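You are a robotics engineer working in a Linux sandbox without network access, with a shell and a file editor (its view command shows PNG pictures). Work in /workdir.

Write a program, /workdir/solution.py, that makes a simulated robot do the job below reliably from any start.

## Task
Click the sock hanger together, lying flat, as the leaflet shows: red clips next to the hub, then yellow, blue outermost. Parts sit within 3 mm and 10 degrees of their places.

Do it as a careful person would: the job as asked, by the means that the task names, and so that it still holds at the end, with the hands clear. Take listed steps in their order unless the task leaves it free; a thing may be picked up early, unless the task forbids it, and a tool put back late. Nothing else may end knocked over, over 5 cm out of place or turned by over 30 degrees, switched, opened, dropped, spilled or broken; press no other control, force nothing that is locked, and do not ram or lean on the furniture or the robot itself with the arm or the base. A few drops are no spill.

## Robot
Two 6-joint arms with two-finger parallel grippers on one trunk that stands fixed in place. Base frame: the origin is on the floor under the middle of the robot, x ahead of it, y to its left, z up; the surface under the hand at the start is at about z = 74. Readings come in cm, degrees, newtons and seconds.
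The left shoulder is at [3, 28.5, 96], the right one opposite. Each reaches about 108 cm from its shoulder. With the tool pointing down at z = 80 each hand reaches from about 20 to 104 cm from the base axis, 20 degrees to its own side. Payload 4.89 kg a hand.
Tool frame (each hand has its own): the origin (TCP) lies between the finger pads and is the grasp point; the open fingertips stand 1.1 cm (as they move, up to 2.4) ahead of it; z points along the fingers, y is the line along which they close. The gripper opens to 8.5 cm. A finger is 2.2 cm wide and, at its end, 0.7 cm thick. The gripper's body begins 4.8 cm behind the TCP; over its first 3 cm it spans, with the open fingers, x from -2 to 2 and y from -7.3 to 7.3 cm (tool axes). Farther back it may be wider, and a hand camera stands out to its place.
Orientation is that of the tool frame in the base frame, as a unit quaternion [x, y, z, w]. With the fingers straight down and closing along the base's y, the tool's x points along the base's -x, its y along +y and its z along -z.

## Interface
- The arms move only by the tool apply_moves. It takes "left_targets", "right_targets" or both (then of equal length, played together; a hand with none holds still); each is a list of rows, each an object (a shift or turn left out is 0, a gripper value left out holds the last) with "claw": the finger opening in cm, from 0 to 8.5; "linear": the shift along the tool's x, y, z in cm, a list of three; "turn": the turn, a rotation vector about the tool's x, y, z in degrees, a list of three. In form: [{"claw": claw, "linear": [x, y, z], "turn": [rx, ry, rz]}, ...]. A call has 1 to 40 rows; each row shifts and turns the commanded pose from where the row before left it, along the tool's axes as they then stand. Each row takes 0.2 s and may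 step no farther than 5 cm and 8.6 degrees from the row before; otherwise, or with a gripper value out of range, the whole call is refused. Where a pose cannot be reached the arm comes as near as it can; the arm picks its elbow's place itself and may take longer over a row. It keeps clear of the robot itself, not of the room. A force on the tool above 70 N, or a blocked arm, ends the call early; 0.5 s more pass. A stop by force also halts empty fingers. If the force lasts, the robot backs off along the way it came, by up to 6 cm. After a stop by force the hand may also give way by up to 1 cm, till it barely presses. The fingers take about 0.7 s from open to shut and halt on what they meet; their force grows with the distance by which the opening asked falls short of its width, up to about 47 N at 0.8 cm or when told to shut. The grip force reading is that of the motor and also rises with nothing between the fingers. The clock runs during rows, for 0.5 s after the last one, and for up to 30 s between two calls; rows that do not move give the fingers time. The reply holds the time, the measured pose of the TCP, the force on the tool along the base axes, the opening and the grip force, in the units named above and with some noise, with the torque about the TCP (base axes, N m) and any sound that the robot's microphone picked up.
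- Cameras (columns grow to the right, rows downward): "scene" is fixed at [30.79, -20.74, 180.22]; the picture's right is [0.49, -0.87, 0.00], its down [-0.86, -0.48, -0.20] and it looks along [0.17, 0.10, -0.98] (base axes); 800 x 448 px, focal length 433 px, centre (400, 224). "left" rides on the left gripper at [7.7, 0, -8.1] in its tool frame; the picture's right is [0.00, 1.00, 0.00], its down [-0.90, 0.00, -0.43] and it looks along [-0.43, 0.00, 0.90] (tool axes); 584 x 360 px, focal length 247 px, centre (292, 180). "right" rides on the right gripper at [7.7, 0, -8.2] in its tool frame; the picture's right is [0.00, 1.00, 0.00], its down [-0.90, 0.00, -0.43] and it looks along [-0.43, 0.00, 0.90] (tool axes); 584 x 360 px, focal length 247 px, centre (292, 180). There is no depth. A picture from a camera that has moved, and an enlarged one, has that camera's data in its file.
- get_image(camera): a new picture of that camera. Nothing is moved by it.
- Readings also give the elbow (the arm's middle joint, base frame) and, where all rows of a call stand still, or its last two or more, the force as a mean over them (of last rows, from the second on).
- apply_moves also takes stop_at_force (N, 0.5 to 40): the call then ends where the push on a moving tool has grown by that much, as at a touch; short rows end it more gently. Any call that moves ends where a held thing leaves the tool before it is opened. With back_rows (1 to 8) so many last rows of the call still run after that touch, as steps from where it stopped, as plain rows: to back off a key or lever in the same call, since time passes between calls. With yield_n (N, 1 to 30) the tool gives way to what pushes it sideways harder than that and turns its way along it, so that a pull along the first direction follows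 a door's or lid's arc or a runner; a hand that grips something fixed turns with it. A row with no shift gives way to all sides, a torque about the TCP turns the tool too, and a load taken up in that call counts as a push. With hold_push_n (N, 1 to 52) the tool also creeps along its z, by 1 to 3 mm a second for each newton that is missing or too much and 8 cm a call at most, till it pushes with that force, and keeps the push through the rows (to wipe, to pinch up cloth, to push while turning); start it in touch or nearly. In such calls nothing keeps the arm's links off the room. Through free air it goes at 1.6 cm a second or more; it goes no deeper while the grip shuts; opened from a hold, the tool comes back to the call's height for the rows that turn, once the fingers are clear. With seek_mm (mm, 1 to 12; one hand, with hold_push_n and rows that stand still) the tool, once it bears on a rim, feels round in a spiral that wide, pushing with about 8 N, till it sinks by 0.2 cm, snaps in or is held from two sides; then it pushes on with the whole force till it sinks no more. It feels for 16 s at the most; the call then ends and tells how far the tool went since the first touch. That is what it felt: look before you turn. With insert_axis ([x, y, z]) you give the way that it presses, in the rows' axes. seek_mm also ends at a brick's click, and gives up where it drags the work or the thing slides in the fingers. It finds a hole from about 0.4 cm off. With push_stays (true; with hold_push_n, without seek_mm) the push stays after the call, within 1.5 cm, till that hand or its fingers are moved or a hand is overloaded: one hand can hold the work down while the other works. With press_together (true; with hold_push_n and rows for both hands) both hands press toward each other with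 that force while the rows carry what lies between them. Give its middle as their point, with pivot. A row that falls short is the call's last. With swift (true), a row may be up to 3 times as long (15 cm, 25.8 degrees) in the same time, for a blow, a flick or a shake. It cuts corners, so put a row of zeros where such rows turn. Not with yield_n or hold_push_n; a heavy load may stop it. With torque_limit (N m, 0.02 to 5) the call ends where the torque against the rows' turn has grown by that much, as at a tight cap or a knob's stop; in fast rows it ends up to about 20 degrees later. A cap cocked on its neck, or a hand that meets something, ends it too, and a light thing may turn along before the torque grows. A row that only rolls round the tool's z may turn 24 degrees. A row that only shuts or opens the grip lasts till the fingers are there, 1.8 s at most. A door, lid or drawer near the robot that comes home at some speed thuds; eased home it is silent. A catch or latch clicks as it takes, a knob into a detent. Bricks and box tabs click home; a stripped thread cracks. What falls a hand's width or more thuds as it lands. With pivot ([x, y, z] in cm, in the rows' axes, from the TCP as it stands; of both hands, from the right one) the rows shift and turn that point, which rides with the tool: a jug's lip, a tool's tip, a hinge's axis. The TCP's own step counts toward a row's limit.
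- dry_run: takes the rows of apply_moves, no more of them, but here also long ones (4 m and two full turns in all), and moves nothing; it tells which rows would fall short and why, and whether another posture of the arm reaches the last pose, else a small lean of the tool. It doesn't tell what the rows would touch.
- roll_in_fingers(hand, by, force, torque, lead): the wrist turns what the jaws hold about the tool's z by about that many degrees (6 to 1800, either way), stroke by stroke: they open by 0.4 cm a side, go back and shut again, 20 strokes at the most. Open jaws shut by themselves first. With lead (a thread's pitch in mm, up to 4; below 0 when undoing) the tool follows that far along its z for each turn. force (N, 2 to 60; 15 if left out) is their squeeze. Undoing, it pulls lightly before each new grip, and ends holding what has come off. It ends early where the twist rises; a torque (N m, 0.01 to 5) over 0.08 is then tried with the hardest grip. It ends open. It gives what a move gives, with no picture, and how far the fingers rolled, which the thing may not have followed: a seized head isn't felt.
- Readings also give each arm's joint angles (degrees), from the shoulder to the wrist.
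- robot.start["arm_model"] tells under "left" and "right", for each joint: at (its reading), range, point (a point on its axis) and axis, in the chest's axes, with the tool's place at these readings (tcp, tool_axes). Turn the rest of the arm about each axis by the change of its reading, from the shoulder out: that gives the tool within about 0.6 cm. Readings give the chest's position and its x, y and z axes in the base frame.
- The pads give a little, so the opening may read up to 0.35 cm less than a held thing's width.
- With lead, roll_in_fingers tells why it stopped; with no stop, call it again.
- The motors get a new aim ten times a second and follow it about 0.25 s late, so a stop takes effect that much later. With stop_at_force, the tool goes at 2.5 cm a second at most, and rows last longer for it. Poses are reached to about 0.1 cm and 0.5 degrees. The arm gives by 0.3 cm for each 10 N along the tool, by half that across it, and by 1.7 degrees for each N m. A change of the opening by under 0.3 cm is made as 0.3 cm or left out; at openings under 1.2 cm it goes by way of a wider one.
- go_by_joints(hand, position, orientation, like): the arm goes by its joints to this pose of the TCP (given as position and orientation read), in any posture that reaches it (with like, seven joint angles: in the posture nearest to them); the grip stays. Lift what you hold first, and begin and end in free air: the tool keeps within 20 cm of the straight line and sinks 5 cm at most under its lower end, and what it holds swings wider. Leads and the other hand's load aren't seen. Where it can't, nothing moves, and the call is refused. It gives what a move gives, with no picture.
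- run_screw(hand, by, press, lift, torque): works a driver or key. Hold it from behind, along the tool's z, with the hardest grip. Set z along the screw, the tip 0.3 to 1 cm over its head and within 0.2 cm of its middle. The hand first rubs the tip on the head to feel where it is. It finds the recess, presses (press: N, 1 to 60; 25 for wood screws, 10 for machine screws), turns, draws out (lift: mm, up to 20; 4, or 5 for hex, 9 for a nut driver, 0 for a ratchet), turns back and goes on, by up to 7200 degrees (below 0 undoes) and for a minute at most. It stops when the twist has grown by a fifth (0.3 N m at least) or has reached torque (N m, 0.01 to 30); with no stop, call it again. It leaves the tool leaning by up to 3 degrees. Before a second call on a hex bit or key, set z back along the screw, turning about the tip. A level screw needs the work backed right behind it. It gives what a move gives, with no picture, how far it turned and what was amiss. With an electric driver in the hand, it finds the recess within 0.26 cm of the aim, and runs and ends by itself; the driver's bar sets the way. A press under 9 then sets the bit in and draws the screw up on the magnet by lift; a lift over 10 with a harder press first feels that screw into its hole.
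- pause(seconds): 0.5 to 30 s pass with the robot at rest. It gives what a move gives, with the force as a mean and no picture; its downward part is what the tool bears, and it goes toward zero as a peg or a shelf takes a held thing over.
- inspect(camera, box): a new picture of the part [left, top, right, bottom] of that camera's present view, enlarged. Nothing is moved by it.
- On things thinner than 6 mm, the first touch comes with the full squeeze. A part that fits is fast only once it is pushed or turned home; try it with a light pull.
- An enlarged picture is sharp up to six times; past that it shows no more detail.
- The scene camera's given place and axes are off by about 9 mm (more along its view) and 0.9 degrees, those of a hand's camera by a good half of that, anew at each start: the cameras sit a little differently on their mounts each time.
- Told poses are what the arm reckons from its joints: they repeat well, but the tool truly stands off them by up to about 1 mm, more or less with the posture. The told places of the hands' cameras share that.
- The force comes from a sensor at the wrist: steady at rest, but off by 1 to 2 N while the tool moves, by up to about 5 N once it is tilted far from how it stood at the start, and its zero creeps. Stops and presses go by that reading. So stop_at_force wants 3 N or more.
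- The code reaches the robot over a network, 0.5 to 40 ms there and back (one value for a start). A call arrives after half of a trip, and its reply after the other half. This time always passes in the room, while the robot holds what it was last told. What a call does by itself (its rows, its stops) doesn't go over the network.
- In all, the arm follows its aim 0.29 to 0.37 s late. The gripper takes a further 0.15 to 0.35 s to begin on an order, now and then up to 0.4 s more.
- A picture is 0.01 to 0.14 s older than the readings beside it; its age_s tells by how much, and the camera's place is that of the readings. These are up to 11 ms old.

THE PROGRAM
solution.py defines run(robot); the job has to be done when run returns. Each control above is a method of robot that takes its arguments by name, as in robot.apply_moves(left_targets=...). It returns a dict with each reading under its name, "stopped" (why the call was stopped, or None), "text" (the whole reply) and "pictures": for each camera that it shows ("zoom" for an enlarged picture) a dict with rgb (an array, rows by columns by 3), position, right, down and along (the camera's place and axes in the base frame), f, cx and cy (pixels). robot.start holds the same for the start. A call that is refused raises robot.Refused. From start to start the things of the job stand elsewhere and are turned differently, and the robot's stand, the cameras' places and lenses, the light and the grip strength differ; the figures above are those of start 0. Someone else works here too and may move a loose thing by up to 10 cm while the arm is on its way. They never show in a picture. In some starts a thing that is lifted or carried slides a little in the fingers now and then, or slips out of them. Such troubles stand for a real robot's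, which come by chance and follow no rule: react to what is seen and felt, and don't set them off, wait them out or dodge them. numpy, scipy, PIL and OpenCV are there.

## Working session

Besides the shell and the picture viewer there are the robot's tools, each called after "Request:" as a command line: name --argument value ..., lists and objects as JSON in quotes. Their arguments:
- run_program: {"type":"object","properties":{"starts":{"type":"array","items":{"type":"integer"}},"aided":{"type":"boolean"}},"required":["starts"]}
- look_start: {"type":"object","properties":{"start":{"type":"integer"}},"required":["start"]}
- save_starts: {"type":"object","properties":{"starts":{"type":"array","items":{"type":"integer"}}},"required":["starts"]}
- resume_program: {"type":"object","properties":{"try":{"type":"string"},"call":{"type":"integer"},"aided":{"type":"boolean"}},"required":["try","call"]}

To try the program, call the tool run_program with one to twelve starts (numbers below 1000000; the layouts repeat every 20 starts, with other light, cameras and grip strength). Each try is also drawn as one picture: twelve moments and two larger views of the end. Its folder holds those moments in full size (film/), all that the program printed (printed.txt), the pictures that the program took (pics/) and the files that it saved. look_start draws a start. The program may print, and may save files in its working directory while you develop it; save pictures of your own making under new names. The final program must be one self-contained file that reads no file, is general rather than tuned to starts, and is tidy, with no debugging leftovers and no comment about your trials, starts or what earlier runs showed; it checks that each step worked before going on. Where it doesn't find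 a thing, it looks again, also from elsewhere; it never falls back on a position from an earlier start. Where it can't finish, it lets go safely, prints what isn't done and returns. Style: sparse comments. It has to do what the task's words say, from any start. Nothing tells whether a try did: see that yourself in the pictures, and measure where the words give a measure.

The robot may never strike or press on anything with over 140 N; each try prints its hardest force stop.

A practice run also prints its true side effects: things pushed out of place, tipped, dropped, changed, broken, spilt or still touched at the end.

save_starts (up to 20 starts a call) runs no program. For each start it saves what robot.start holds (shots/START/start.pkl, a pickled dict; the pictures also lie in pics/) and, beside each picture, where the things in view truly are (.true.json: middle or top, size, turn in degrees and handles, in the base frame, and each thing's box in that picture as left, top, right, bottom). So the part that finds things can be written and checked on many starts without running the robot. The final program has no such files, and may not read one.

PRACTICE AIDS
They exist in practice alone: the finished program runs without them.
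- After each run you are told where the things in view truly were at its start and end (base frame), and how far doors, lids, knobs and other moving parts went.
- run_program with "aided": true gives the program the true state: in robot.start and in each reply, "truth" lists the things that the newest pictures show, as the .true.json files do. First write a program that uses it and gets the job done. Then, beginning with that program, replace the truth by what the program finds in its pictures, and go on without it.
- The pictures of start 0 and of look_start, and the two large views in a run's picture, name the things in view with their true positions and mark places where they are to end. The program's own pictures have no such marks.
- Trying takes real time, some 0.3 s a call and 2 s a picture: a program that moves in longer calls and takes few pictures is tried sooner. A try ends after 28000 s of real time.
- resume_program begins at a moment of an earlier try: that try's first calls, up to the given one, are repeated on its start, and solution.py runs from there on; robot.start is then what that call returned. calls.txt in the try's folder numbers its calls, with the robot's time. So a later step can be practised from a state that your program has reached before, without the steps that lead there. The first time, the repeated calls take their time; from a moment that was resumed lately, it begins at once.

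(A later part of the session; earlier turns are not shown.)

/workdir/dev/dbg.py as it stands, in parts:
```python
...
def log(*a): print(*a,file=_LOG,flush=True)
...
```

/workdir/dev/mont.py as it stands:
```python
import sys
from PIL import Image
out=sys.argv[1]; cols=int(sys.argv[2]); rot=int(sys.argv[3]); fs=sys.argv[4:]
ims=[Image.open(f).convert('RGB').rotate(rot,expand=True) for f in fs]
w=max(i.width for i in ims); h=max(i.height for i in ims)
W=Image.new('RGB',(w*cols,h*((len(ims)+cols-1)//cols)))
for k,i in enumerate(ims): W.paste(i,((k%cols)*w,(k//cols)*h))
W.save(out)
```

```bash
cd /workdir/runs; cat > ../lg.sh <<'E'
#!/bin/bash
sed 's/stopped in row [0-9]* ([a-z]* hand): the force on the tool changed.*/FORCE/; s/stopped in row [0-9]* ([a-z]* hand): \(.\{30\}\).*/\1/; s/<click<mount//; s/<mount<do//; s/  */ /g' /workdir/runs/$1/log.txt | cut -c1-${W:-150}
E
chmod +x ../lg.sh; ../lg.sh 013_start24 | grep -v "^ t" | cut -c1-120; cd ..; python3 dev/mont.py /tmp/s.png 2 0 $(ls runs/013_start24/pics/*_left.png | head -4)
```

```text
MODE drop /workdir/runs/013_start24
 ov001 recognise hub score 0.21 n 308 moved [-1.51 -0.54 -0.04 | 2.6 -1.6 140.5] at [57.49 34.21 74.26] yaw 140.5 tilt 2
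 ov002 recognise hub score 0.92 n 253 moved [-0.12 0.03 0.65 | -0.2 -0.5 -87.1] at [63.38 5.53 74.95] yaw -87.1 tilt 0.5
 ov003 recognise left arm score 0.79 n 247 moved [-14.75 -0.38 0.33 | 1.5 0.9 -174.6] at [58.13 40.83 74.63] yaw 176.1 t
 ov004 recognise hook score 0.95 n 280 moved [0.17 -0.71 0.63 | 0.5 0.0 -0.3] at [66.85 34.23 74.93] yaw -92.1 tilt 0.5
 ov005 recognise cover score 0.94 n 124 moved [-0.62 -0.19 0.88 | -0.3 -0.2 4.0] at [57.63 34.56 75.18] yaw 4.0 tilt 0.3
 ov006 recognise clip score 0.94 n 292 moved [-0.94 -1.06 0.91 | 1.0 -0.8 -1.8] at [ 73.02 -19.31 75.21] yaw -91.8 tilt 
 ov007 recognise clip score 0.95 n 290 moved [-1.38 -1.01 0.94 | 1.0 -1.0 -1.5] at [ 72.57 -29.87 75.24] yaw -91.5 tilt 
 ov008 recognise clip score 0.92 n 290 moved [-1.27 -0.93 1.06 | 1.3 -1.0 8.7] at [ 59.34 -29.12 75.36] yaw -91.3 tilt 1
 ov009 recognise clip score 0.95 n 296 moved [-0.92 -0.54 1.05 | 1.1 -1.0 -1.8] at [ 59.78 -18.58 75.35] yaw -91.8 tilt 
 ov010 recognise clip score 0.94 n 295 moved [-1.40 -0.76 1.05 | 1.1 -0.8 -1.6] at [ 59.56 -23.85 75.35] yaw -91.6 tilt 
 ov011 recognise clip score 0.27 n 294 moved [-0.13 -0.83 0.06 | 2.8 -3.7 6.2] at [ 73.66 -25.65 74.36] yaw -103.8 tilt 
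 ov012 recognise clip score 0.94 n 295 moved [-2.53 -1.17 1.05 | 1.1 -0.7 8.4] at [ 59.56 -23.84 75.35] yaw -91.6 tilt 1
 ov013 recognise right arm score 0.67 n 432 moved [-0.10 -0.56 0.17 | 0.5 1.1 -0.6] at [73.16 46.01 74.47] yaw 177.0 til
 ov014 recognise clip score 0.22 n 297 moved [0.15 -0.05 0.06 | 5.2 0.1 7.1] at [ 72.79 -25.93 74.36] yaw -102.9 tilt 5.
 ov015 recognise clip score 0.94 n 248 moved [0.11 -0.34 0.45 | 0.5 0.4 -2.1] at [ 72.24 -22.61 74.75] yaw -92.1 tilt 0.
survey lost ['right arm']
 ov016 calibrate hub score 0.90 n 289 moved [-0.27 0.04 0.90 | 0.0 -0.5 0.1] at [63.41 5.81 74.9 ] yaw -87.0 tilt 0.5
 ov017 calibrate hub score 0.89 n 284 moved [-0.81 -0.37 0.89 | -0.5 -0.1 0.1] at [62.97 6.33 74.89] yaw -86.9 tilt 0.5
 ov018 calibrate hub score 0.93 n 299 moved [-0.58 0.63 0.90 | 0.3 -0.1 0.1] at [63.98 6.14 74.9 ] yaw -86.9 tilt 0.3
 ov019 calibrate hub score 0.88 n 293 moved [-0.30 0.04 0.91 | 0.0 -0.4 0.1] at [63.41 5.84 74.91] yaw -87.0 tilt 0.4
 residual 0.9
calibrated left [0.40 -0.29 0.87 | 0.1 0.6 -0.2] table 73.99
 ov020 measure hub score 0.93 n 297 moved [-0.00 0.00 0.01 | -0.0 0.1 0.0] at [63.51 6.42 73.99] yaw -86.5 tilt 0.1
 ov021 pick held hub score 0.90 n 254 moved [-0.09 0.00 -0.00 | 0.1 0.0 0.3]
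 ov022 measure hub score 0.93 n 292 moved [0.00 -0.01 0.01 | -0.0 0.1 0.1] at [62.48 9.43 73.99] yaw -74.5 tilt 0.1
 ov023 calibrate hub score 0.88 n 295 moved [-0.42 -0.42 0.47 | -0.0 -0.0 0.2] at [61.96 9.72 74.45] yaw -74.4 tilt 0.0
 ov024 calibrate hub score 0.82 n 277 moved [-0.42 0.34 0.49 | 0.0 0.0 0.2] at [62.69 9.93 74.48] yaw -74.4 tilt 0.1
 ov025 calibrate hub score 0.89 n 289 moved [0.32 -0.72 0.48 | -0.2 -0.0 0.1] at [61.87 8.93 74.46] yaw -74.4 tilt 0.2
 ov026 calibrate hub score 0.87 n 297 moved [-0.44 -0.40 0.48 | 0.1 0.1 0.2] at [61.98 9.74 74.46] yaw -74.3 tilt 0.1
 residual 1.0
calibrated right [-0.41 0.26 0.66 | 0.0 -0.2 0.3] table 73.99
 ov027 recognise right arm score 0.49 n 391 moved [14.75 -0.21 -0.24 | -0.2 -1.4 176.1] at [73.17 46.65 74.05] yaw -179.
 ov028 recognise right arm score 0.23 n 356 moved [14.25 -0.68 -0.02 | 2.2 -1.3 173.8] at [68.71 45.95 74.27] yaw 10.2 t
 ov029 recognise right arm score 0.32 n 361 moved [12.89 -1.10 0.22 | -3.6 -3.3 174.1] at [72.82 46.24 74.51] yaw -167.1
 ov030 recognise right arm score 0.21 n 364 moved [15.05 -0.13 0.02 | -0.7 0.4 174.2] at [69.35 45.95 74.31] yaw 10.6 ti
 ov031 recognise right arm score 0.29 n 365 moved [13.94 -0.27 -0.00 | -0.7 6.2 -174.7] at [68.66 45.83 74.29] yaw -1.8 
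 ov032 recognise right arm score 0.62 n 418 moved [-0.34 -0.57 -0.23 | 4.5 1.6 0.1] at [73.15 46.51 74.05] yaw 177.8 til
 ov033 recognise right arm score 0.31 n 396 moved [14.75 0.37 0.42 | 2.2 -5.0 -178.2] at [67.78 45.69 74.71] yaw -0.6 ti
 ov034 recognise right arm score 0.30 n 407 moved [0.91 -0.67 -0.01 | 0.3 -0.6 2.9] at [49.34 47.1 74.28] yaw -1.8 tilt 
 ov035 recognise right arm score 0.66 n 439 moved [0.27 0.22 0.17 | 6.2 0.2 -4.1] at [72.8 46.32 74.46] yaw 178.2 tilt 6
 ov036 recognise right arm score 0.22 n 407 moved [15.10 -0.01 -0.01 | 0.4 -5.0 -176.7] at [67.78 45.81 74.27] yaw 10.3 
 ov037 recognise right arm score 0.32 n 349 moved [0.61 -0.59 -0.21 | 0.2 -0.6 2.7] at [49.31 47.21 74.08] yaw -2.0 tilt
>>> Stopped: the right arm is nowhere to be seen
>>> Not clicked on: right arm, left arm, hook, cover, red clip of the right arm, red clip of the left arm, yellow clip o
```

View /tmp/s.png

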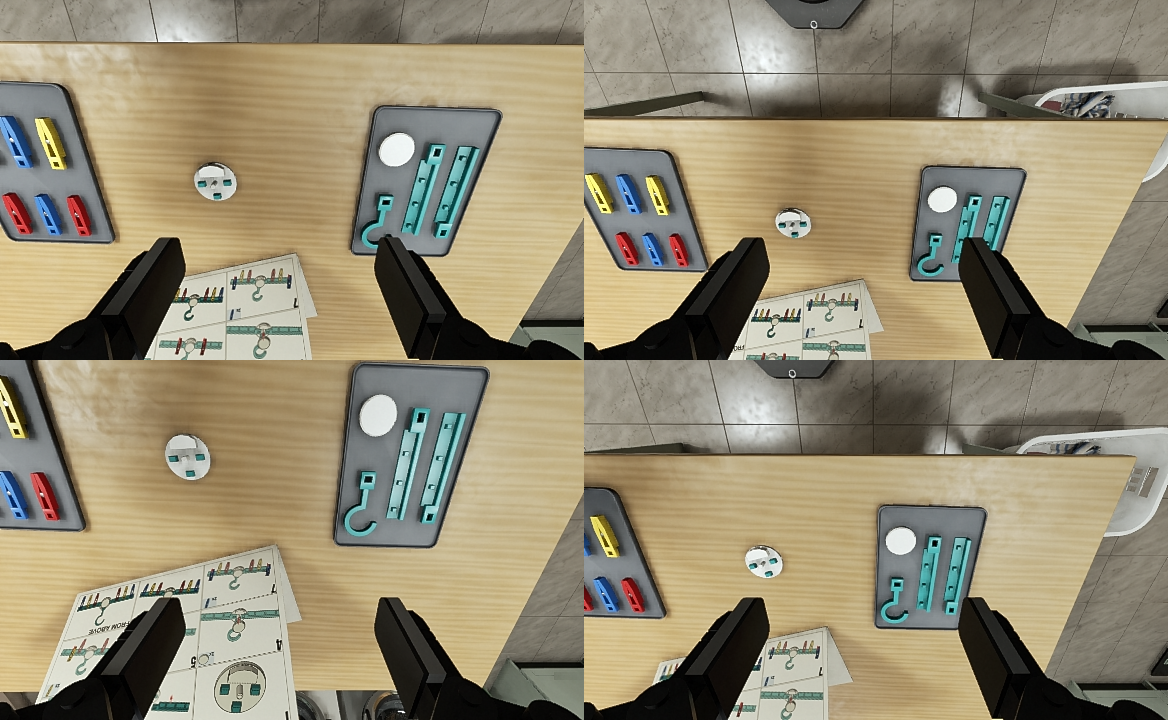

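```bash
cd /workdir; ./lg.sh 013_start15 | awk '/SABOTAGE dropped red clip of the left/{f=1} f' | grep -v "recognise clip score 0.[0-7]" | head -44; echo ======; ./lg.sh 013_start19 | awk '/SABOTAGE dropped red clip of the right/{f=1} f' | grep -v "recognise clip score 0.[0-7]" | head -36
```

```text
SABOTAGE dropped red clip of the left arm at 0.53
 t370 r let_go<keep_hold<thread [ 53.41 -16.04 80.47] yaw 6 miss [0. 0. 0.] F [ 0.2 -0.1 0.3] w 2.92 
 t372 r move<let_go<keep_hold [ 53.4 -16.02 86.48] yaw 6 miss [-0.01 0.02 0.01] F [-0.2 -0.3 -0.3] w 2.92 
>>> Trying again: the red clip of the left arm slipped out
 t374 r move<travel<find [ 47.92 -16.3 90.02] yaw 0 miss [ 0.04 -0.02 0.02] F [ 0. -0.2 0. ] w 8.53 
 t384 r move<travel<pick [ 52.3 -16.35 83.55] yaw 1 miss [-0.02 0.01 -0.04] F [ 0.3 -0.1 0.6] w 3.2 
 ov181 measure clip score 0.17 n 148 moved [-0.02 0.70 0.00 | -0.0 -0.0 -9.0] at [ 55.01 -16.88 74.5 ] yaw 123.6 tilt 0.0
 ov182 measure clip score 0.16 n 138 moved [-0.10 -0.08 -0.00 | -0.0 0.0 -4.0] at [ 55.64 -16.4 74. ] yaw 128.6 tilt 0.0
 ov183 measure clip score 0.77 n 237 moved [0.02 0.04 0.09 | 0.2 -0.1 -0.1] at [ 55.54 -16.37 75.41] yaw 132.0 tilt 172.9
 t387 r move<pick<click [ 52.56 -16.25 79.32] yaw 1 miss [-0.02 0.02 -0.07] F [0.2 0.1 0. ] w 3.2 
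 t389 r feel<pick<click [ 52.39 -16.31 77.57] yaw 1 miss [0.03 0.04 0.06] F [ 0.5 -0.4 0.2] w 3.2 
 t391 r grip<pick<click [ 52.39 -16.31 77.57] yaw 1 miss [0.03 0.04 0.06] F [ 0.4 -0.3 0.2] w 1.8 
 ov184 pick held clip score 0.72 n 191 moved [0.03 0.10 -0.01 | -0.1 0.0 -0.0]
 t396 r move<carry<put_down [35.84 -0.19 82.66] yaw 30 miss [0.06 0.02 0.07] F [ 6. -0.1 -2.9] w 1.8 
 t400 r feel<put_down<put_aside [35.76 -0.15 77.96] yaw 30 miss [-0.04 0.05 0.05] F [ 5.9 0.3 -2.5] w 1.8 
 t402 r move<put_down<put_aside [35.77 -0.15 78.42] yaw 30 miss [-0.03 0.05 0.01] F [ 5.6 0.2 -2.9] w 1.8 
 t403 r let_go<put_down<put_aside [35.78 -0.15 78.42] yaw 30 miss [0.01 0. 0. ] F [ 5.6 0.1 -2.8] w 2.77 
 t407 r move<let_go<put_down [35.77 -0.14 84.45] yaw 30 miss [0. 0.01 0.03] F [-0.2 -0.1 -0.5] w 2.77 
>>> Trying again: the red clip of the left arm needs another grip
 t413 r move<travel<park [ 45.08 -50.03 105.93] yaw 0 miss [ 0.08 -0.03 -0.07] F [ 0.1 -0.2 -0.2] w 2.77 
 t419 l move<travel<find [31.92 2.12 89.9 ] yaw -0 miss [-0.13 0.13 -0.06] F [0. 0. 0.] w 8.53 
 ov198 recognise clip score 0.86 n 184 moved [-0.04 -5.76 1.85 | 168.7 4.5 -0.7] at [37.37 4.04 75.2 ] yaw -91.8 tilt 89.9
 ov200 recognise clip score 0.80 n 209 moved [-0.84 -5.59 1.84 | 166.9 -25.7 0.0] at [37.3 4.03 75.87] yaw -81.3 tilt 90.2
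 t423 l move<travel<pick [34.5 3.47 83.96] yaw 1 miss [-0.02 0.07 -0.02] F [ 0.1 -0.1 0.2] w 2.56 
 ov204 measure clip score 0.35 n 245 moved [0.83 -0.34 -0.00 | 0.0 -0.0 3.3] at [37. 3.22 74.45] yaw -88.5 tilt 0.0
 ov205 measure clip score 0.32 n 246 moved [0.82 -0.05 0.00 | 0.0 -0.0 3.1] at [37.3 3.22 73.96] yaw -88.7 tilt 0.0
 ov206 measure clip score 0.86 n 177 moved [0.16 0.12 -0.05 | 0.2 0.3 0.8] at [37.47 4.09 75.03] yaw -91.2 tilt 90.1
 t426 l move<pick<click [34.62 3.49 79.64] yaw 1 miss [-0.04 0.04 -0.03] F [ 0. 0.1 -0.1] w 2.56 
 t428 l feel<pick<click [34.57 3.52 77.74] yaw 1 miss [-0.02 0.07 -0.04] F [-0.2 -0.1 -0.3] w 2.56 
 t430 l grip<pick<click [34.57 3.52 77.73] yaw 1 miss [-0.02 0.07 -0.05] F [0.1 0. 0. ] w 1.19 
 ov207 pick held clip score 0.87 n 98 moved [0.14 0.04 -0.03 | 0.5 -0.1 1.2]
 t434 l move<carry<put_down [36.21 5.93 80.29] yaw -30 miss [ 0.03 0.08 -0.05] F [-1.2 -0.4 1.8] w 1.19 
 t438 l feel<put_down<put_aside [36.2 5.91 77.09] yaw -30 miss [0.01 0.04 1.46] F [-1. -0.4 2.3] w 1.19 FORCE
 t439 l move<put_down<put_aside [36.23 5.91 77.55] yaw -30 miss [ 0.03 0. -0.04] F [-1.1 -0.4 1.1] w 1.19 
 t440 l let_go<put_down<put_aside [36.23 5.92 77.55] yaw -30 miss [0. 0.01 0. ] F [-0.8 -0.5 1.2] w 2.16 
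 t444 l move<let_go<put_down [36.25 5.9 83.62] yaw -30 miss [ 0.02 -0.01 0.07] F [ 0.1 0. -0.2] w 2.16 
>>> Trying again: the red clip of the left arm needs another grip
 t447 l move<travel<find [32.09 4.31 89.99] yaw -0 miss [-0.06 0.07 0.03] F [0.7 0. 0. ] w 8.53 
 ov221 recognise clip score 0.86 n 290 moved [0.18 -6.01 1.56 | 174.0 1.7 -0.7] at [37.87 2.37 74.97] yaw -125.1 tilt 89.6
 ov222 recognise clip score 0.86 n 290 moved [1.34 -5.81 1.56 | 173.2 16.8 0.1] at [37.87 2.37 74.98] yaw -125.2 tilt 89.6
 ov223 recognise clip score 0.87 n 290 moved [-0.02 -6.05 1.56 | 173.5 -13.5 -1.5] at [37.88 2.37 74.98] yaw -125.1 tilt 89.6
 t452 l move<travel<pick [35.07 3.6 83.69] yaw -34 miss [-0.05 0.05 0.02] F [0.2 0. 0.6] w 2.52 
 ov227 measure clip score 0.25 n 246 moved [0.10 -0.04 0.00 | 0.0 -0.0 4.1] at [37.78 2.3 74.46] yaw -121.0 tilt 0.0
 ov228 measure clip score 0.27 n 246 moved [0.11 0.07 -0.00 | -0.0 -0.0 3.9] at [37.87 2.23 73.96] yaw -121.2 tilt 0.0
======
SABOTAGE dropped red clip of the right arm at 0.28
 t361 r let_go<keep_hold<thread [ 69.5 -10.95 80.67] yaw 6 miss [ 0. 0. -0.01] F [-0.2 -0.3 -0.2] w 2.91 
 t363 r move<let_go<keep_hold [ 69.54 -10.92 86.69] yaw 6 miss [0.04 0.03 0.01] F [ 0. 0. -0.5] w 2.91 
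>>> Trying again: the red clip of the right arm slipped out
 t365 r move<travel<find [ 63.88 -11.14 89.92] yaw -0 miss [ 0.03 0.06 -0.04] F [ 0.9 -0.2 -0.1] w 8.53 
 t373 r move<travel<pick [ 69.37 -12.17 83.21] yaw 2 miss [ 0.04 0.05 -0.03] F [0.2 0.1 0.1] w 3.16 
 ov220 measure clip score 0.58 n 223 moved [-0.00 0.27 0.00 | 0.0 -0.0 0.3] at [ 70.11 -12.19 74.46] yaw -87.3 tilt 0.0
 ov221 measure clip score 0.92 n 223 moved [0.01 0.16 0.01 | -0.1 -0.0 0.2] at [ 70. -12.21 73.97] yaw -87.3 tilt 0.1
 t375 r move<pick<click [ 69.53 -12.19 78.92] yaw 3 miss [0.03 0.04 0.03] F [ 0. 0.1 -0.4] w 3.16 
 t377 r feel<pick<click [ 69.5 -12.2 77.01] yaw 3 miss [0. 0.03 0.02] F [ 0.5 0. -0.5] w 3.16 
 t383 r grip<pick<click [ 69.49 -12.2 77.02] yaw 3 miss [-0.01 0.03 0.03] F [-0.7 -0.7 1.9] w 2.08 
 ov222 pick held clip score 0.94 n 175 moved [-0.18 -0.01 0.01 | 0.1 -0.0 -0.0]
 t386 r move<carry<thread [65.43 6.05 80.21] yaw 18 miss [-0. 0.03 -0.03] F [-0.1 -0.7 -3.1] w 2.11 
 ov223 thread held clip score 0.94 n 173 moved [-0.05 0.07 0.03 | 4.3 2.8 0.3]
 ov224 thread right arm score 0.02 n 130 moved [-0.96 1.24 0.00 | -0.0 0.0 -3.5] at [64.89 7.7 73.98] yaw -75.0 tilt 0.0
 t389 r move<carry<put_down [ 69.66 -12.24 80.25] yaw 2 miss [-0.01 0.05 -0. ] F [ 0. 0.5 -2.1] w 2.11 
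 t393 r feel<put_down<thread [ 69.7 -12.31 77.07] yaw 2 miss [ 0.03 -0.03 1.52] F [ 1.4 0.1 -2.5] w 2.11 FORCE
 t394 r let_go<put_down<thread [ 69.68 -12.33 77.14] yaw 2 miss [-0.02 -0.02 0.07] F [ 0.2 -0.4 -0.6] w 3.13 
 t396 r move<let_go<put_down [ 69.65 -12.34 83.12] yaw 2 miss [-0.05 -0.03 0.05] F [-0.1 -0.2 -0.7] w 3.13 
>>> Trying again: the hub is not where it was
 t402 r move<travel<park [ 44.97 -50.1 105.86] yaw 0 miss [-0.03 -0.1 -0.1 ] F [0.3 0.1 0.1] w 3.13 
 t407 l move<travel<find [60.36 8.34 89.97] yaw 0 miss [ 0.01 -0.04 -0.01] F [ 0.4 -0.1 0.4] w 8.53 
 ov225 recognise joined score 0.71 n 900 moved [0.06 0.14 -0.30 | -0.3 0.0 0.6] at [63.41 8.35 73.98] yaw -71.4 tilt 0.3
 ov226 recognise joined score 0.41 n 979 moved [-0.47 -0.48 -0.32 | 0.3 0.1 -0.3] at [63.36 8.33 73.95] yaw 107.7 tilt 0.3
 ov227 recognise joined score 0.37 n 916 moved [1.92 -0.46 -0.27 | 0.1 0.1 3.6] at [63.34 8.35 74.01] yaw 111.6 tilt 0.2
 t414 l move<travel<park [ 45.04 50. 105.92] yaw 0 miss [ 0.04 0. -0.06] F [ 0.4 -0.5 0.3] w 8.53 
 t420 r move<travel<pick [ 69.49 -12.25 83. ] yaw 3 miss [-0.01 0.01 -0. ] F [-0.4 0.3 -0.1] w 3.13 
 ov228 measure clip score 0.58 n 222 moved [-0.00 0.15 0.00 | -0.0 -0.0 -0.4] at [ 70.15 -12.23 74.46] yaw -87.9 tilt 0.0
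 ov229 measure clip score 0.95 n 223 moved [0.01 0.02 0.01 | -0.0 -0.0 -0.5] at [ 70.01 -12.24 73.97] yaw -87.9 tilt 0.0
 t422 r move<pick<click [ 69.48 -12.27 78.88] yaw 2 miss [-0.03 -0.01 -0.01] F [0.2 0.1 0.3] w 3.13 
 t424 r feel<pick<click [ 69.47 -12.28 76.95] yaw 2 miss [-0.04 -0.02 -0.04] F [0. 0.1 0.1] w 3.13 
 t430 r grip<pick<click [ 69.47 -12.29 76.96] yaw 2 miss [-0.04 -0.03 -0.03] F [-0.2 -0.8 1.8] w 2.11 
 ov230 pick held clip score 0.94 n 175 moved [-0.13 -0.03 0.01 | 0.0 -0.0 0.5]
 t433 r move<carry<thread [65.36 6. 80.09] yaw 18 miss [-0.1 0.03 -0.08] F [ 0.4 0.2 -1.4] w 2.11 
 ov231 thread held clip score 0.91 n 173 moved [-0.04 0.08 0.01 | 4.3 2.9 -0.0]
 ov232 thread right arm score 0.02 n 130 moved [-0.97 1.05 -0.00 | 0.0 -0.0 -2.4] at [64.76 7.62 73.98] yaw -73.8 tilt 0.0
```

```bash
cd /workdir; ./lg.sh 013_start22 | awk '/SABOTAGE dropped yellow clip of the left/{f=1} f' | grep -v "recognise clip score 0.[0-7]" | head -30; echo ======; ./lg.sh 013_start27 | awk '/SABOTAGE dropped yellow clip of the right/{f=1} f' | grep -v "recognise clip score 0.[0-7]" | head -34
```

```text
SABOTAGE dropped yellow clip of the left arm at 0.32
 t491 r let_go<keep_hold<thread [ 41.41 -11.62 80.48] yaw 7 miss [0. 0. 0.] F [-0.5 -0.7 0. ] w 2.91 
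 t493 r move<let_go<keep_hold [ 41.42 -11.64 86.49] yaw 7 miss [ 0.01 -0.02 0.01] F [-0.2 -0.3 -0.5] w 2.91 
>>> Trying again: the yellow clip of the left arm slipped out
 t495 r move<travel<find [ 35.97 -11.98 90. ] yaw 0 miss [ 0.06 -0.07 0.01] F [-0.1 0.1 -0.3] w 8.51 
 ov218 recognise clip score 0.96 n 246 moved [0.24 -0.05 -0.25 | -0.2 -0.4 -4.0] at [ 41.78 -12.49 74.03] yaw -94.0 tilt 0.5
 t498 r move<travel<pick [ 41.27 -12.49 83.05] yaw -4 miss [-0.01 -0.03 -0. ] F [ 0.1 -0.4 0. ] w 3.16 
 ov219 measure clip score 0.55 n 222 moved [-0.01 0.14 0.00 | -0.0 0.0 -0.0] at [ 41.92 -12.49 74.49] yaw -94.1 tilt 0.0
 ov220 measure clip score 1.00 n 223 moved [-0.02 0.03 0.00 | -0.0 -0.0 -0.1] at [ 41.81 -12.48 73.99] yaw -94.1 tilt 0.0
 t500 r move<pick<click [ 41.33 -12.48 78.91] yaw -4 miss [ 0.02 -0.04 0. ] F [-0.3 -0.2 0.3] w 3.16 
 t502 r feel<pick<click [ 41.31 -12.48 77.41] yaw -4 miss [ 0. -0.04 0.4 ] F [ 0. -0.9 1.3] w 3.16 FORCE
 t504 r let_go<pick<click [ 41.31 -12.49 77.44] yaw -4 miss [ 0. -0.01 0.03] F [-0.3 -0.7 0.7] w 2.77 
 t506 r move<let_go<pick [ 41.3 -12.5 83.4] yaw -4 miss [-0.01 -0.02 -0.01] F [-0.3 -0.2 -0.5] w 2.77 
 ov221 measure clip score 0.61 n 223 moved [0.01 -0.26 -0.01 | -0.0 0.0 -0.5] at [ 41.55 -12.47 74.48] yaw -94.6 tilt 0.0
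 ov222 measure clip score 1.00 n 223 moved [-0.01 -0.00 0.01 | 0.0 -0.0 0.0] at [ 41.81 -12.47 73.99] yaw -94.1 tilt 0.0
>>> Trying again: the fingers did not get the yellow clip of the left arm
 t514 r move<travel<pick [ 41.32 -12.47 82.99] yaw 176 miss [ 0.01 -0.04 -0.02] F [-0.3 -0.3 -0.1] w 3.16 
 ov223 measure clip score 0.62 n 241 moved [0.02 0.21 -0.01 | 0.3 0.0 -0.6] at [ 42.02 -12.5 74.48] yaw -94.7 tilt 0.3
 ov224 measure clip score 0.97 n 241 moved [0.00 -0.02 0.00 | 0.2 -0.0 -0.0] at [ 41.79 -12.47 73.99] yaw -94.1 tilt 0.2
 t516 r move<pick<click [ 41.25 -12.49 78.86] yaw 176 miss [-0.04 -0.05 -0.05] F [-0.4 -0.4 -0.3] w 3.16 
 t519 r feel<pick<click [ 41.31 -12.49 77.39] yaw 176 miss [ 0.02 -0.05 0.38] F [-0.4 -0.4 0.5] w 3.16 FORCE
 t520 r let_go<pick<click [ 41.31 -12.49 77.42] yaw 176 miss [0. 0. 0.03] F [-0.1 -0.8 0.7] w 2.8 
 t523 r move<let_go<pick [ 41.28 -12.48 83.35] yaw 176 miss [-0.03 0.01 -0.04] F [ 0.1 -0.3 -0.6] w 2.77 
 ov225 measure clip score 0.61 n 241 moved [0.04 0.21 -0.01 | 0.3 0.0 -0.6] at [ 42. -12.52 74.48] yaw -94.7 tilt 0.3
 ov226 measure clip score 0.98 n 241 moved [0.02 -0.01 0.00 | 0.2 0.0 0.0] at [ 41.78 -12.49 73.99] yaw -94.1 tilt 0.2
>>> Trying again: the fingers did not get the yellow clip of the left arm
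 t530 r move<travel<pick [ 38.36 -12.23 82.81] yaw -4 miss [-0.03 0.02 0. ] F [-0.4 -0.3 0.1] w 3.16 
 ov227 measure clip score 0.60 n 245 moved [-0.02 -0.13 -0.01 | 0.1 0.0 0.1] at [ 41.65 -12.47 74.48] yaw -94.0 tilt 0.1
 ov228 measure clip score 0.98 n 245 moved [-0.01 -0.00 0.01 | 0.0 -0.0 0.0] at [ 41.78 -12.48 73.99] yaw -94.1 tilt 0.0
 t532 r move<pick<click [ 38.3 -12.27 78.71] yaw -4 miss [-0.09 -0.03 -0. ] F [ 0. -0.2 -0.3] w 3.16 
======
SABOTAGE dropped yellow clip of the right arm at 0.42
 t507 r let_go<keep_hold<thread [ 44.12 -14.83 80.51] yaw -2 miss [0. 0. 0.] F [-0.3 -0.2 0.7] w 2.88 
 t509 r move<let_go<keep_hold [ 44.04 -14.83 86.49] yaw -2 miss [-0.08 0. -0.02] F [-0.2 -0.1 0.2] w 2.88 
>>> Trying again: the yellow clip of the right arm slipped out
 t511 r move<travel<find [ 38.47 -14.69 89.95] yaw -0 miss [-0.06 0.07 0. ] F [ 0. -0.1 0.5] w 8.53 
 ov229 recognise clip score 0.88 n 304 moved [-0.32 -0.04 0.31 | 0.2 0.1 6.0] at [ 44.29 -16.26 75.1 ] yaw 61.4 tilt 179.8
 ov231 recognise clip score 0.80 n 305 moved [-0.28 -0.22 1.36 | 8.5 -0.5 5.5] at [ 44.19 -16.26 75.22] yaw 120.8 tilt 178.6
 t516 r move<travel<pick [ 41.23 -17.61 82.83] yaw 24 miss [ 0.04 0.03 -0. ] F [-0.6 -0.1 0.5] w 3.2 
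 ov232 measure clip score 0.19 n 188 moved [-0.51 0.32 -0.00 | 0.0 0.0 -28.6] at [ 43.76 -16.55 74.45] yaw 32.8 tilt 0.0
 ov233 measure clip score 0.20 n 140 moved [-0.15 0.17 0.00 | 0.0 -0.0 -10.8] at [ 44.07 -16.3 73.95] yaw 50.6 tilt 0.0
 ov234 measure clip score 0.91 n 243 moved [-0.01 0.02 -0.02 | 0.1 -0.5 -0.1] at [ 44.31 -16.25 75.12] yaw -136.3 tilt 179.5
 t518 r move<pick<click [ 41.25 -17.61 78.74] yaw 24 miss [ 0.04 0. -0.02] F [-0.6 0.5 0.6] w 3.2 
 t520 r feel<pick<click [ 41.26 -17.62 77.35] yaw 24 miss [0.05 0.01 0.49] F [-0.5 0. 0.8] w 3.2 FORCE
 t522 r let_go<pick<click [ 41.26 -17.63 77.39] yaw 24 miss [ 0. -0.01 0.04] F [-1.1 -0.2 0.9] w 2.81 
 t524 r move<let_go<pick [ 41.29 -17.6 83.35] yaw 24 miss [0.03 0.02 0. ] F [-0.5 0.3 -0.5] w 2.81 
 ov235 measure clip score 0.15 n 242 moved [0.57 -0.21 0.00 | -0.1 -0.0 -6.2] at [ 43.76 -16.5 74.45] yaw -142.5 tilt 0.1
 ov236 measure clip score 0.25 n 248 moved [0.28 -0.06 -0.00 | 0.0 -0.0 -16.6] at [ 44.07 -16.4 73.95] yaw -152.9 tilt 0.0
 ov237 measure clip score 0.90 n 243 moved [-0.00 -0.00 -0.02 | 0.1 -0.1 -0.0] at [ 44.31 -16.26 75.14] yaw -143.4 tilt 179.4
>>> Trying again: the fingers did not get the yellow clip of the right arm
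 t526 r move<travel<pick [ 41.2 -17.61 82.94] yaw 24 miss [-0.01 0.02 0.06] F [-0.8 -0.1 0.1] w 3.2 
 ov238 measure clip score 0.19 n 237 moved [0.63 -0.07 -0.00 | -0.0 -0.0 -4.5] at [ 43.77 -16.58 74.45] yaw -147.9 tilt 0.0
 ov239 measure clip score 0.26 n 248 moved [0.31 0.00 -0.00 | 0.0 -0.1 -11.6] at [ 44.07 -16.44 73.95] yaw -155.0 tilt 0.1
 ov240 measure clip score 0.92 n 243 moved [-0.03 -0.00 0.02 | 0.1 0.1 0.0] at [ 44.32 -16.28 75.12] yaw 179.8 tilt 179.3
 t528 r move<pick<click [ 41.23 -17.62 78.75] yaw 24 miss [-0.01 0.01 -0.02] F [-0.5 0.2 0.4] w 3.2 
 t531 r feel<pick<click [ 41.27 -17.64 77.4 ] yaw 24 miss [0.04 0.01 0.53] F [-0.7 0.3 1.7] w 3.2 FORCE
 t532 r let_go<pick<click [ 41.27 -17.65 77.43] yaw 24 miss [ 0. -0.01 0.03] F [-0.6 -0.2 1.8] w 2.81 
 t534 r move<let_go<pick [ 41.21 -17.61 83.41] yaw 24 miss [-0.06 0.03 0.01] F [-0.9 -0.3 -0.4] w 2.81 
 ov241 measure clip score 0.19 n 188 moved [0.41 0.75 -0.00 | 0.0 0.0 6.4] at [ 43.91 -17.03 74.45] yaw -173.9 tilt 0.0
 ov242 measure clip score 0.20 n 183 moved [0.13 0.60 -0.00 | -0.0 0.0 7.1] at [ 44.19 -16.88 73.95] yaw -173.1 tilt 0.0
 ov243 measure clip score 0.91 n 243 moved [0.00 0.00 -0.00 | -0.3 -0.1 -0.0] at [ 44.32 -16.28 75.12] yaw -125.4 tilt 179.5
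>>> Trying again: the fingers did not get the yellow clip of the right arm
 t536 r move<travel<pick [ 41.24 -17.68 82.85] yaw 24 miss [ 0.02 -0.03 -0.01] F [-0.7 0. 0.4] w 3.2 
 ov244 measure clip score 0.12 n 258 moved [0.24 -0.03 -0.00 | 0.0 -0.0 -0.7] at [ 44.15 -16.45 74.45] yaw -126.1 tilt 0.0
 ov245 measure clip score 0.12 n 236 moved [-0.11 0.14 -0.00 | -0.0 -0.0 -2.1] at [ 44.5 -16.27 73.95] yaw -127.5 tilt 0.0
```

```bash
cd /workdir && cat mk.sh && wc -l dev/*.py && cat dev/a_geom.py
```

```text
#!/bin/bash
cd /workdir
if [ "$1" = final ]; then cat dev/a_geom.py dev/b_vis.py dev/c_hand.py dev/d_job.py > solution.py
else cat dev/a_geom.py dev/b_vis.py dev/c_hand.py dev/d_job.py dev/dbg.py $@ > solution.py; fi
python3 -m py_compile solution.py && wc -l solution.py
  246 dev/a_geom.py
  250 dev/b_vis.py
   39 dev/base.py
   26 dev/bias.py
   72 dev/bundle.py
  138 dev/c_hand.py
  536 dev/d_job.py
   67 dev/dbg.py
   23 dev/e1.py
   42 dev/e2.py
   22 dev/e3.py
   28 dev/e4.py
   71 dev/e5.py
    8 dev/e6.py
    3 dev/e7.py
    5 dev/ed.py
    8 dev/mont.py
   27 dev/off.py
   45 dev/refine.py
   33 dev/sab.py
   16 dev/t_col.py
   25 dev/t_plan.py
   24 dev/t_spot.py
  161 dev/vis0.py
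 1915 total
"""Clicks the sock hanger together. Lengths are in cm, forces in N; poses are 4x4 matrices."""
import copy

import cv2
import numpy as np
from numpy.linalg import inv, norm
from scipy.optimize import least_squares
from scipy.spatial import ConvexHull
from scipy.spatial.transform import Rotation

UP = np.array([0.0, 0.0, 1.0])
DOWN = np.diag([-1.0, 1.0, -1.0, 1.0])
DEG = np.pi / 180


def unit(v):
    v = np.asarray(v, float)
    return v / (norm(v, axis=-1, keepdims=True) + 1e-12)


def frame(p=(0, 0, 0), yaw=0.0, rot=None):
    T = np.eye(4)
    T[:3, 3] = p
    T[:3, :3] = Rotation.from_rotvec(UP * yaw * DEG).as_matrix() if rot is None else rot
    return T


def nudge(d):
    return frame(d[:3], rot=Rotation.from_rotvec(d[3:]).as_matrix())


def spin(axis, degrees):
    return frame(rot=Rotation.from_euler(axis, degrees, degrees=True).as_matrix())


def gap(T):
    return np.r_[T[:3, 3], Rotation.from_matrix(T[:3, :3]).as_rotvec()]


def at(T, points):
    return np.asarray(points, float) @ T[:3, :3].T + T[:3, 3]


def raised(T, dz):
    return frame((0, 0, dz)) @ T


def yaw_of(T):
    return np.arctan2(T[1, 0] - T[0, 1], T[0, 0] + T[1, 1]) / DEG


def tilt_of(T):
    return np.arccos(np.clip(T[2, 2], -1, 1)) / DEG


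def levelled(T, z):
    return frame((*T[:2, 3], z), yaw_of(T))


def about(point, turn):
    return frame(point) @ turn @ frame(-np.asarray(point))


def wrap(degrees):
    return (degrees + 180) % 360 - 180


def rect(x0, x1, y0, y1):
    (x0, x1), (y0, y1) = sorted((x0, x1)), sorted((y0, y1))
    return [(x0, y0), (x1, y0), (x1, y1), (x0, y1)]


# ---------------------------------------------------------------- shapes of the parts

class Shape:
    """Points on a part's edges, with the faces that meet there, and its convex pieces."""

    def __init__(self):
        self.rows, self.solids, self.outlines = [], [], []

    def edge(self, a, b, n1, n2, rounding=0.0, pitch=0.15):
        a, b = np.array(a, float), np.array(b, float)
        length = norm(b - a)
        n = max(1, round((length - 2 * rounding) / (pitch if length < 4 else 2 * pitch)))
        end = min(0.3, (rounding + 0.04) / length)
        for t in end + (1 - 2 * end) * (np.arange(n) + 0.5) / n:
            self.rows.append(np.r_[a + t * (b - a), unit(b - a), unit(n1), unit(n2), rounding])

    def ring(self, centre, radius, n1, n2, n, rounding=0.0, arc=(0, 360)):
        for a in (arc[0] + (arc[1] - arc[0]) * (np.arange(n) + 0.5) / n) * DEG:
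            out = np.array([np.cos(a), np.sin(a), 0])
            faces = [unit(k[0] * out + k[1] * UP) for k in (n1, n2)]
            self.rows.append(np.r_[centre + radius * out, np.cross(UP, out), faces[0], faces[1], rounding])

    def prism(self, poly, z0, z1, rounding=0.0, inset=0.0, edges='top bottom posts', roof=(0, 1)):
        low = np.c_[np.array(poly, float), np.full(len(poly), z0)]
        out = np.cross(unit(np.roll(low, -1, 0) - low), UP)
        before = np.roll(out, 1, 0)
        high = low + UP * (z1 - z0) - inset * (out + before) / (1 + (out * before).sum(1))[:, None]
        side = unit(out * (z1 - z0) + UP * inset)
        for i in range(len(low)):
            j = (i + 1) % len(low)
            if 'top' in edges:
                self.edge(high[i], high[j], out[i] * roof[0] + UP * roof[1], side[i], rounding)
            if 'bottom' in edges:
                self.edge(low[i], low[j], -UP, side[i], rounding)
            if 'posts' in edges:
                self.edge(low[i], high[i], side[i - 1], side[i], rounding)
        self.solids.append(np.r_[np.c_[side, (side * low).sum(1)], [[0, 0, 1, z1], [0, 0, -1, -z0]]])
        self.outlines.append(np.r_[low, high])

    def stud(self, x, y, hx, hy, z0, z1, z2, chamfer):
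        base = rect(x - hx, x + hx, y - hy, y + hy)
        self.prism(base, z0, z1, roof=(z2 - z1, chamfer))
        self.prism(base, z1, z2, inset=chamfer, edges='top')

    def tab(self, x0, x1, y0, y1, hx, hy, z0, z1):
        """A block with an eye through it at the origin."""
        self.prism(rect(x0, x1, y0, y1), z0, z1, 0.1)
        self.solids.pop()
        for bar in ((x0, -hx, y0, y1), (hx, x1, y0, y1), (x0, x1, y0, -hy), (x0, x1, hy, y1)):
            self.prism(rect(*bar), z0, z1, edges='')
        corners = np.array(rect(-hx, hx, -hy, hy))
        for a, b in zip(corners, np.roll(corners, -1, 0)):
            for z, face in ((z1, UP), (z0, -UP)):
                self.edge([*a, z], [*b, z], face, [*-(a + b), 0], pitch=0.07)

    def disc(self, radius, z0, z1, n, chamfer=0.0):
        self.ring(UP * z0, radius, (0, -1), (1, 0), n)
        self.ring(UP * (z1 - chamfer), radius, (1, 0), (1, 1) if chamfer else (0, 1), n)
        if chamfer:
            self.ring(UP * z1, radius - chamfer, (0, 1), (1, 1), n // 3)
        a = np.arange(16) * np.pi / 8
        self.prism(radius * np.c_[np.cos(a), np.sin(a)], z0, z1 - chamfer, edges='')

    def finish(self, skin):
        rows = np.array(self.rows)
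        self.point, self.along, self.n1, self.n2 = (rows[:, k:k + 3] for k in (0, 3, 6, 9))
        self.rounding = rows[:, 12]
        self.corners = np.concatenate(self.outlines)
        self.middle = (self.corners.min(0) + self.corners.max(0)) / 2
        self.radius = norm((self.corners - self.middle)[:, :2], axis=1).max()
        self.skin = np.array(skin, float).reshape(-1, 3)
        return self


def joined(pieces):
    s = Shape()
    for shape, T in pieces:
        turn = T[:3, :3].T
        s.rows += list(np.c_[at(T, shape.point), shape.along @ turn, shape.n1 @ turn, shape.n2 @ turn, shape.rounding])
        s.solids += [np.c_[p[:, :3] @ turn, p[:, 3] + p[:, :3] @ turn @ T[:3, 3]] for p in shape.solids]
        s.outlines += [at(T, outline) for outline in shape.outlines]
    return s.finish([])


def hub_shape():
    s = Shape()
    s.disc(3.5, 0, 0.445, 72)
    s.disc(0.4, 0.445, 2.1, 12, 0.12)
    studs = [(2.1, 0), (-2.1, 0), (0, 2.4)]
    for x, y in studs:
        s.stud(x, y, 0.6, 0.45, 0.445, 1.16, 1.35, 0.115)
    s.prism([(2, -1.4), (-2, -1.4), (-2, -2.6), (-1.07, -3.15), (0, -3.34), (1.07, -3.15), (2, -2.6)], 0.445, 1.42, 0.1)
    return s.finish([(x + d, y, 1.35) for x, y in studs for d in (-0.2, 0, 0.2)])


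def arm_shape(side):
    s = Shape()
    s.tab(*sorted((-1.2 * side, 2 * side)), -1.1, 1.1, 0.65, 0.5, 0.49, 1.4)
    near, far = 1.6 * side, 15.8 * side
    s.prism(rect(near, far, -1.6, 1.08), 0, 0.46, 0.1, edges='bottom')
    s.edge((near, -1.6, 0.46), (far, -1.6, 0.46), UP, (0, -1, 0), 0.1)
    s.edge((far, -1.6, 0.46), (far, 0.3, 0.46), UP, (side, 0, 0), 0.1)
    s.edge((near, -1.6, 0.46), (near, -1.1, 0.46), UP, (-side, 0, 0), 0.1)
    s.prism(rect(1.9 * side, far, 0.32, 1.08), 0, 1.35, 0.1, edges='top posts')
    for x in (5, 9.5, 14):
        s.stud(x * side, -0.8, 0.354, 0.354, 0.46, 1.035, 1.19, 0.1)
    return s.finish([(x * side, 0.7, 1.35) for x in (-0.9, 1.2, 3.3, 7.2, 11.7, 15)])


def hook_shape():
    s = Shape()
    s.tab(-1.15, 1.15, -1.15, 1.6, 0.65, 0.5, 0.49, 1.4)
    s.prism(rect(-0.49, 0.49, 1.5, 5.08), 0.03, 1.14, 0.1)
    for z, k in ((0.03, -1), (1.14, 1)):
        s.ring((0, 7.23, z), 2.9, (1, 0), (0, k), 50, 0.1, (-75, 170))
        s.ring((0, 7.23, z), 2.0, (-1, 0), (0, k), 40, 0.1, (-80, 170))
    arc = np.linspace(-90, 174, 12) * DEG
    for a, b in zip(arc, arc[1:]):
        piece = ((2.05, a), (2.9, a), (2.9, b), (2.05, b))
        s.prism([(r * np.cos(t), 7.2 + r * np.sin(t)) for r, t in piece], 0, 1.14, edges='')
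    return s.finish([(2.45 * np.cos(t), 7.2 + 2.45 * np.sin(t), 1.14) for t in arc[:-1]] + [(0, y, 1.14) for y in (1, 2, 3)])


def cover_shape():
    s = Shape()
    s.disc(2.71, 0, 1.01, 72, 0.2)
    return s.finish([(x, y, 1) for x in (-1.3, 0, 1.3) for y in (-1.3, 0, 1.3)])


def clip_shape():
    s = Shape()
    s.tab(-0.9, 0.9, -1.2, 0.85, 0.4, 0.4, 0.47, 1.16)
    body = [(-0.9, -1.1), (-0.9, -4.82), (-0.55, -7), (0.55, -7), (0.9, -4.82), (0.9, -1.1)]
    s.prism(body, 0, 1.16, edges='bottom posts')
    for a, b in zip(body, body[1:]):
        s.edge((*a, 1.16), (*b, 1.16), UP, (b[1] - a[1], a[0] - b[0], 0))
    for k in (1, -1):
        for z, face in ((1.16, UP), (0, -UP)):
            s.edge((0.466 * k, -1.1, z), (0.25 * k, -3.3, z), face, (-k, 0, 0))
    s.ring((0, -3.6, 1.16), 0.32, (1, 0), (0, 1), 12)
    return s.finish([(x, y, 1.16) for x in (-0.6, 0.6) for y in (0.6, -0.7, -2.5, -3.5, -4.5)])


SHAPES = {'hub': hub_shape(), 'left arm': arm_shape(-1), 'right arm': arm_shape(1),
          'hook': hook_shape(), 'cover': cover_shape(), 'clip': clip_shape()}


def tip(width):
    """How far the fingertips stand ahead of the TCP at this opening."""
    return np.sqrt(5.75 ** 2 - (width / 2 - 0.55) ** 2) - 3.32


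def gripper_shape(width):
    s, end, half = Shape(), tip(width), width / 2
    for k in (1, -1):
        s.prism(rect(-1.1, 1.1, k * half, k * (half + 0.75)), end - 3.9, end, edges='')
        s.prism(rect(-0.9, 0.9, k * (half + 0.7), k * (half + 1.4)), end - 4, end - 0.6, edges='')
        link = [(x, k * y, z) for x in (-1.5, 1.5)
                for y, z in ((half + 0.2, end - 3.8), (half + 4, end - 3.8), (0.6, -6), (7.5, -6))]
        s.solids.append(ConvexHull(link).equations * (1, 1, 1, -1))
    s.prism(rect(-2, 2, -7.5, 7.5), -14, -4.8, edges='')
    return s


def blocked(points, eye, solids, grow=0.0):
    """Which of the points the solids hide from the eye."""
    hit, ray = np.zeros(len(points), bool), eye - points
    for planes in solids:
        room, rate = planes[:, 3] + grow - points @ planes[:, :3].T, ray @ planes[:, :3].T
        t = room / np.where(np.abs(rate) < 1e-9, 1e-9, rate)
        hit |= np.where(rate < 0, t, 0).max(1) < np.where(rate >= 0, t, 1).min(1)
    return hit
```

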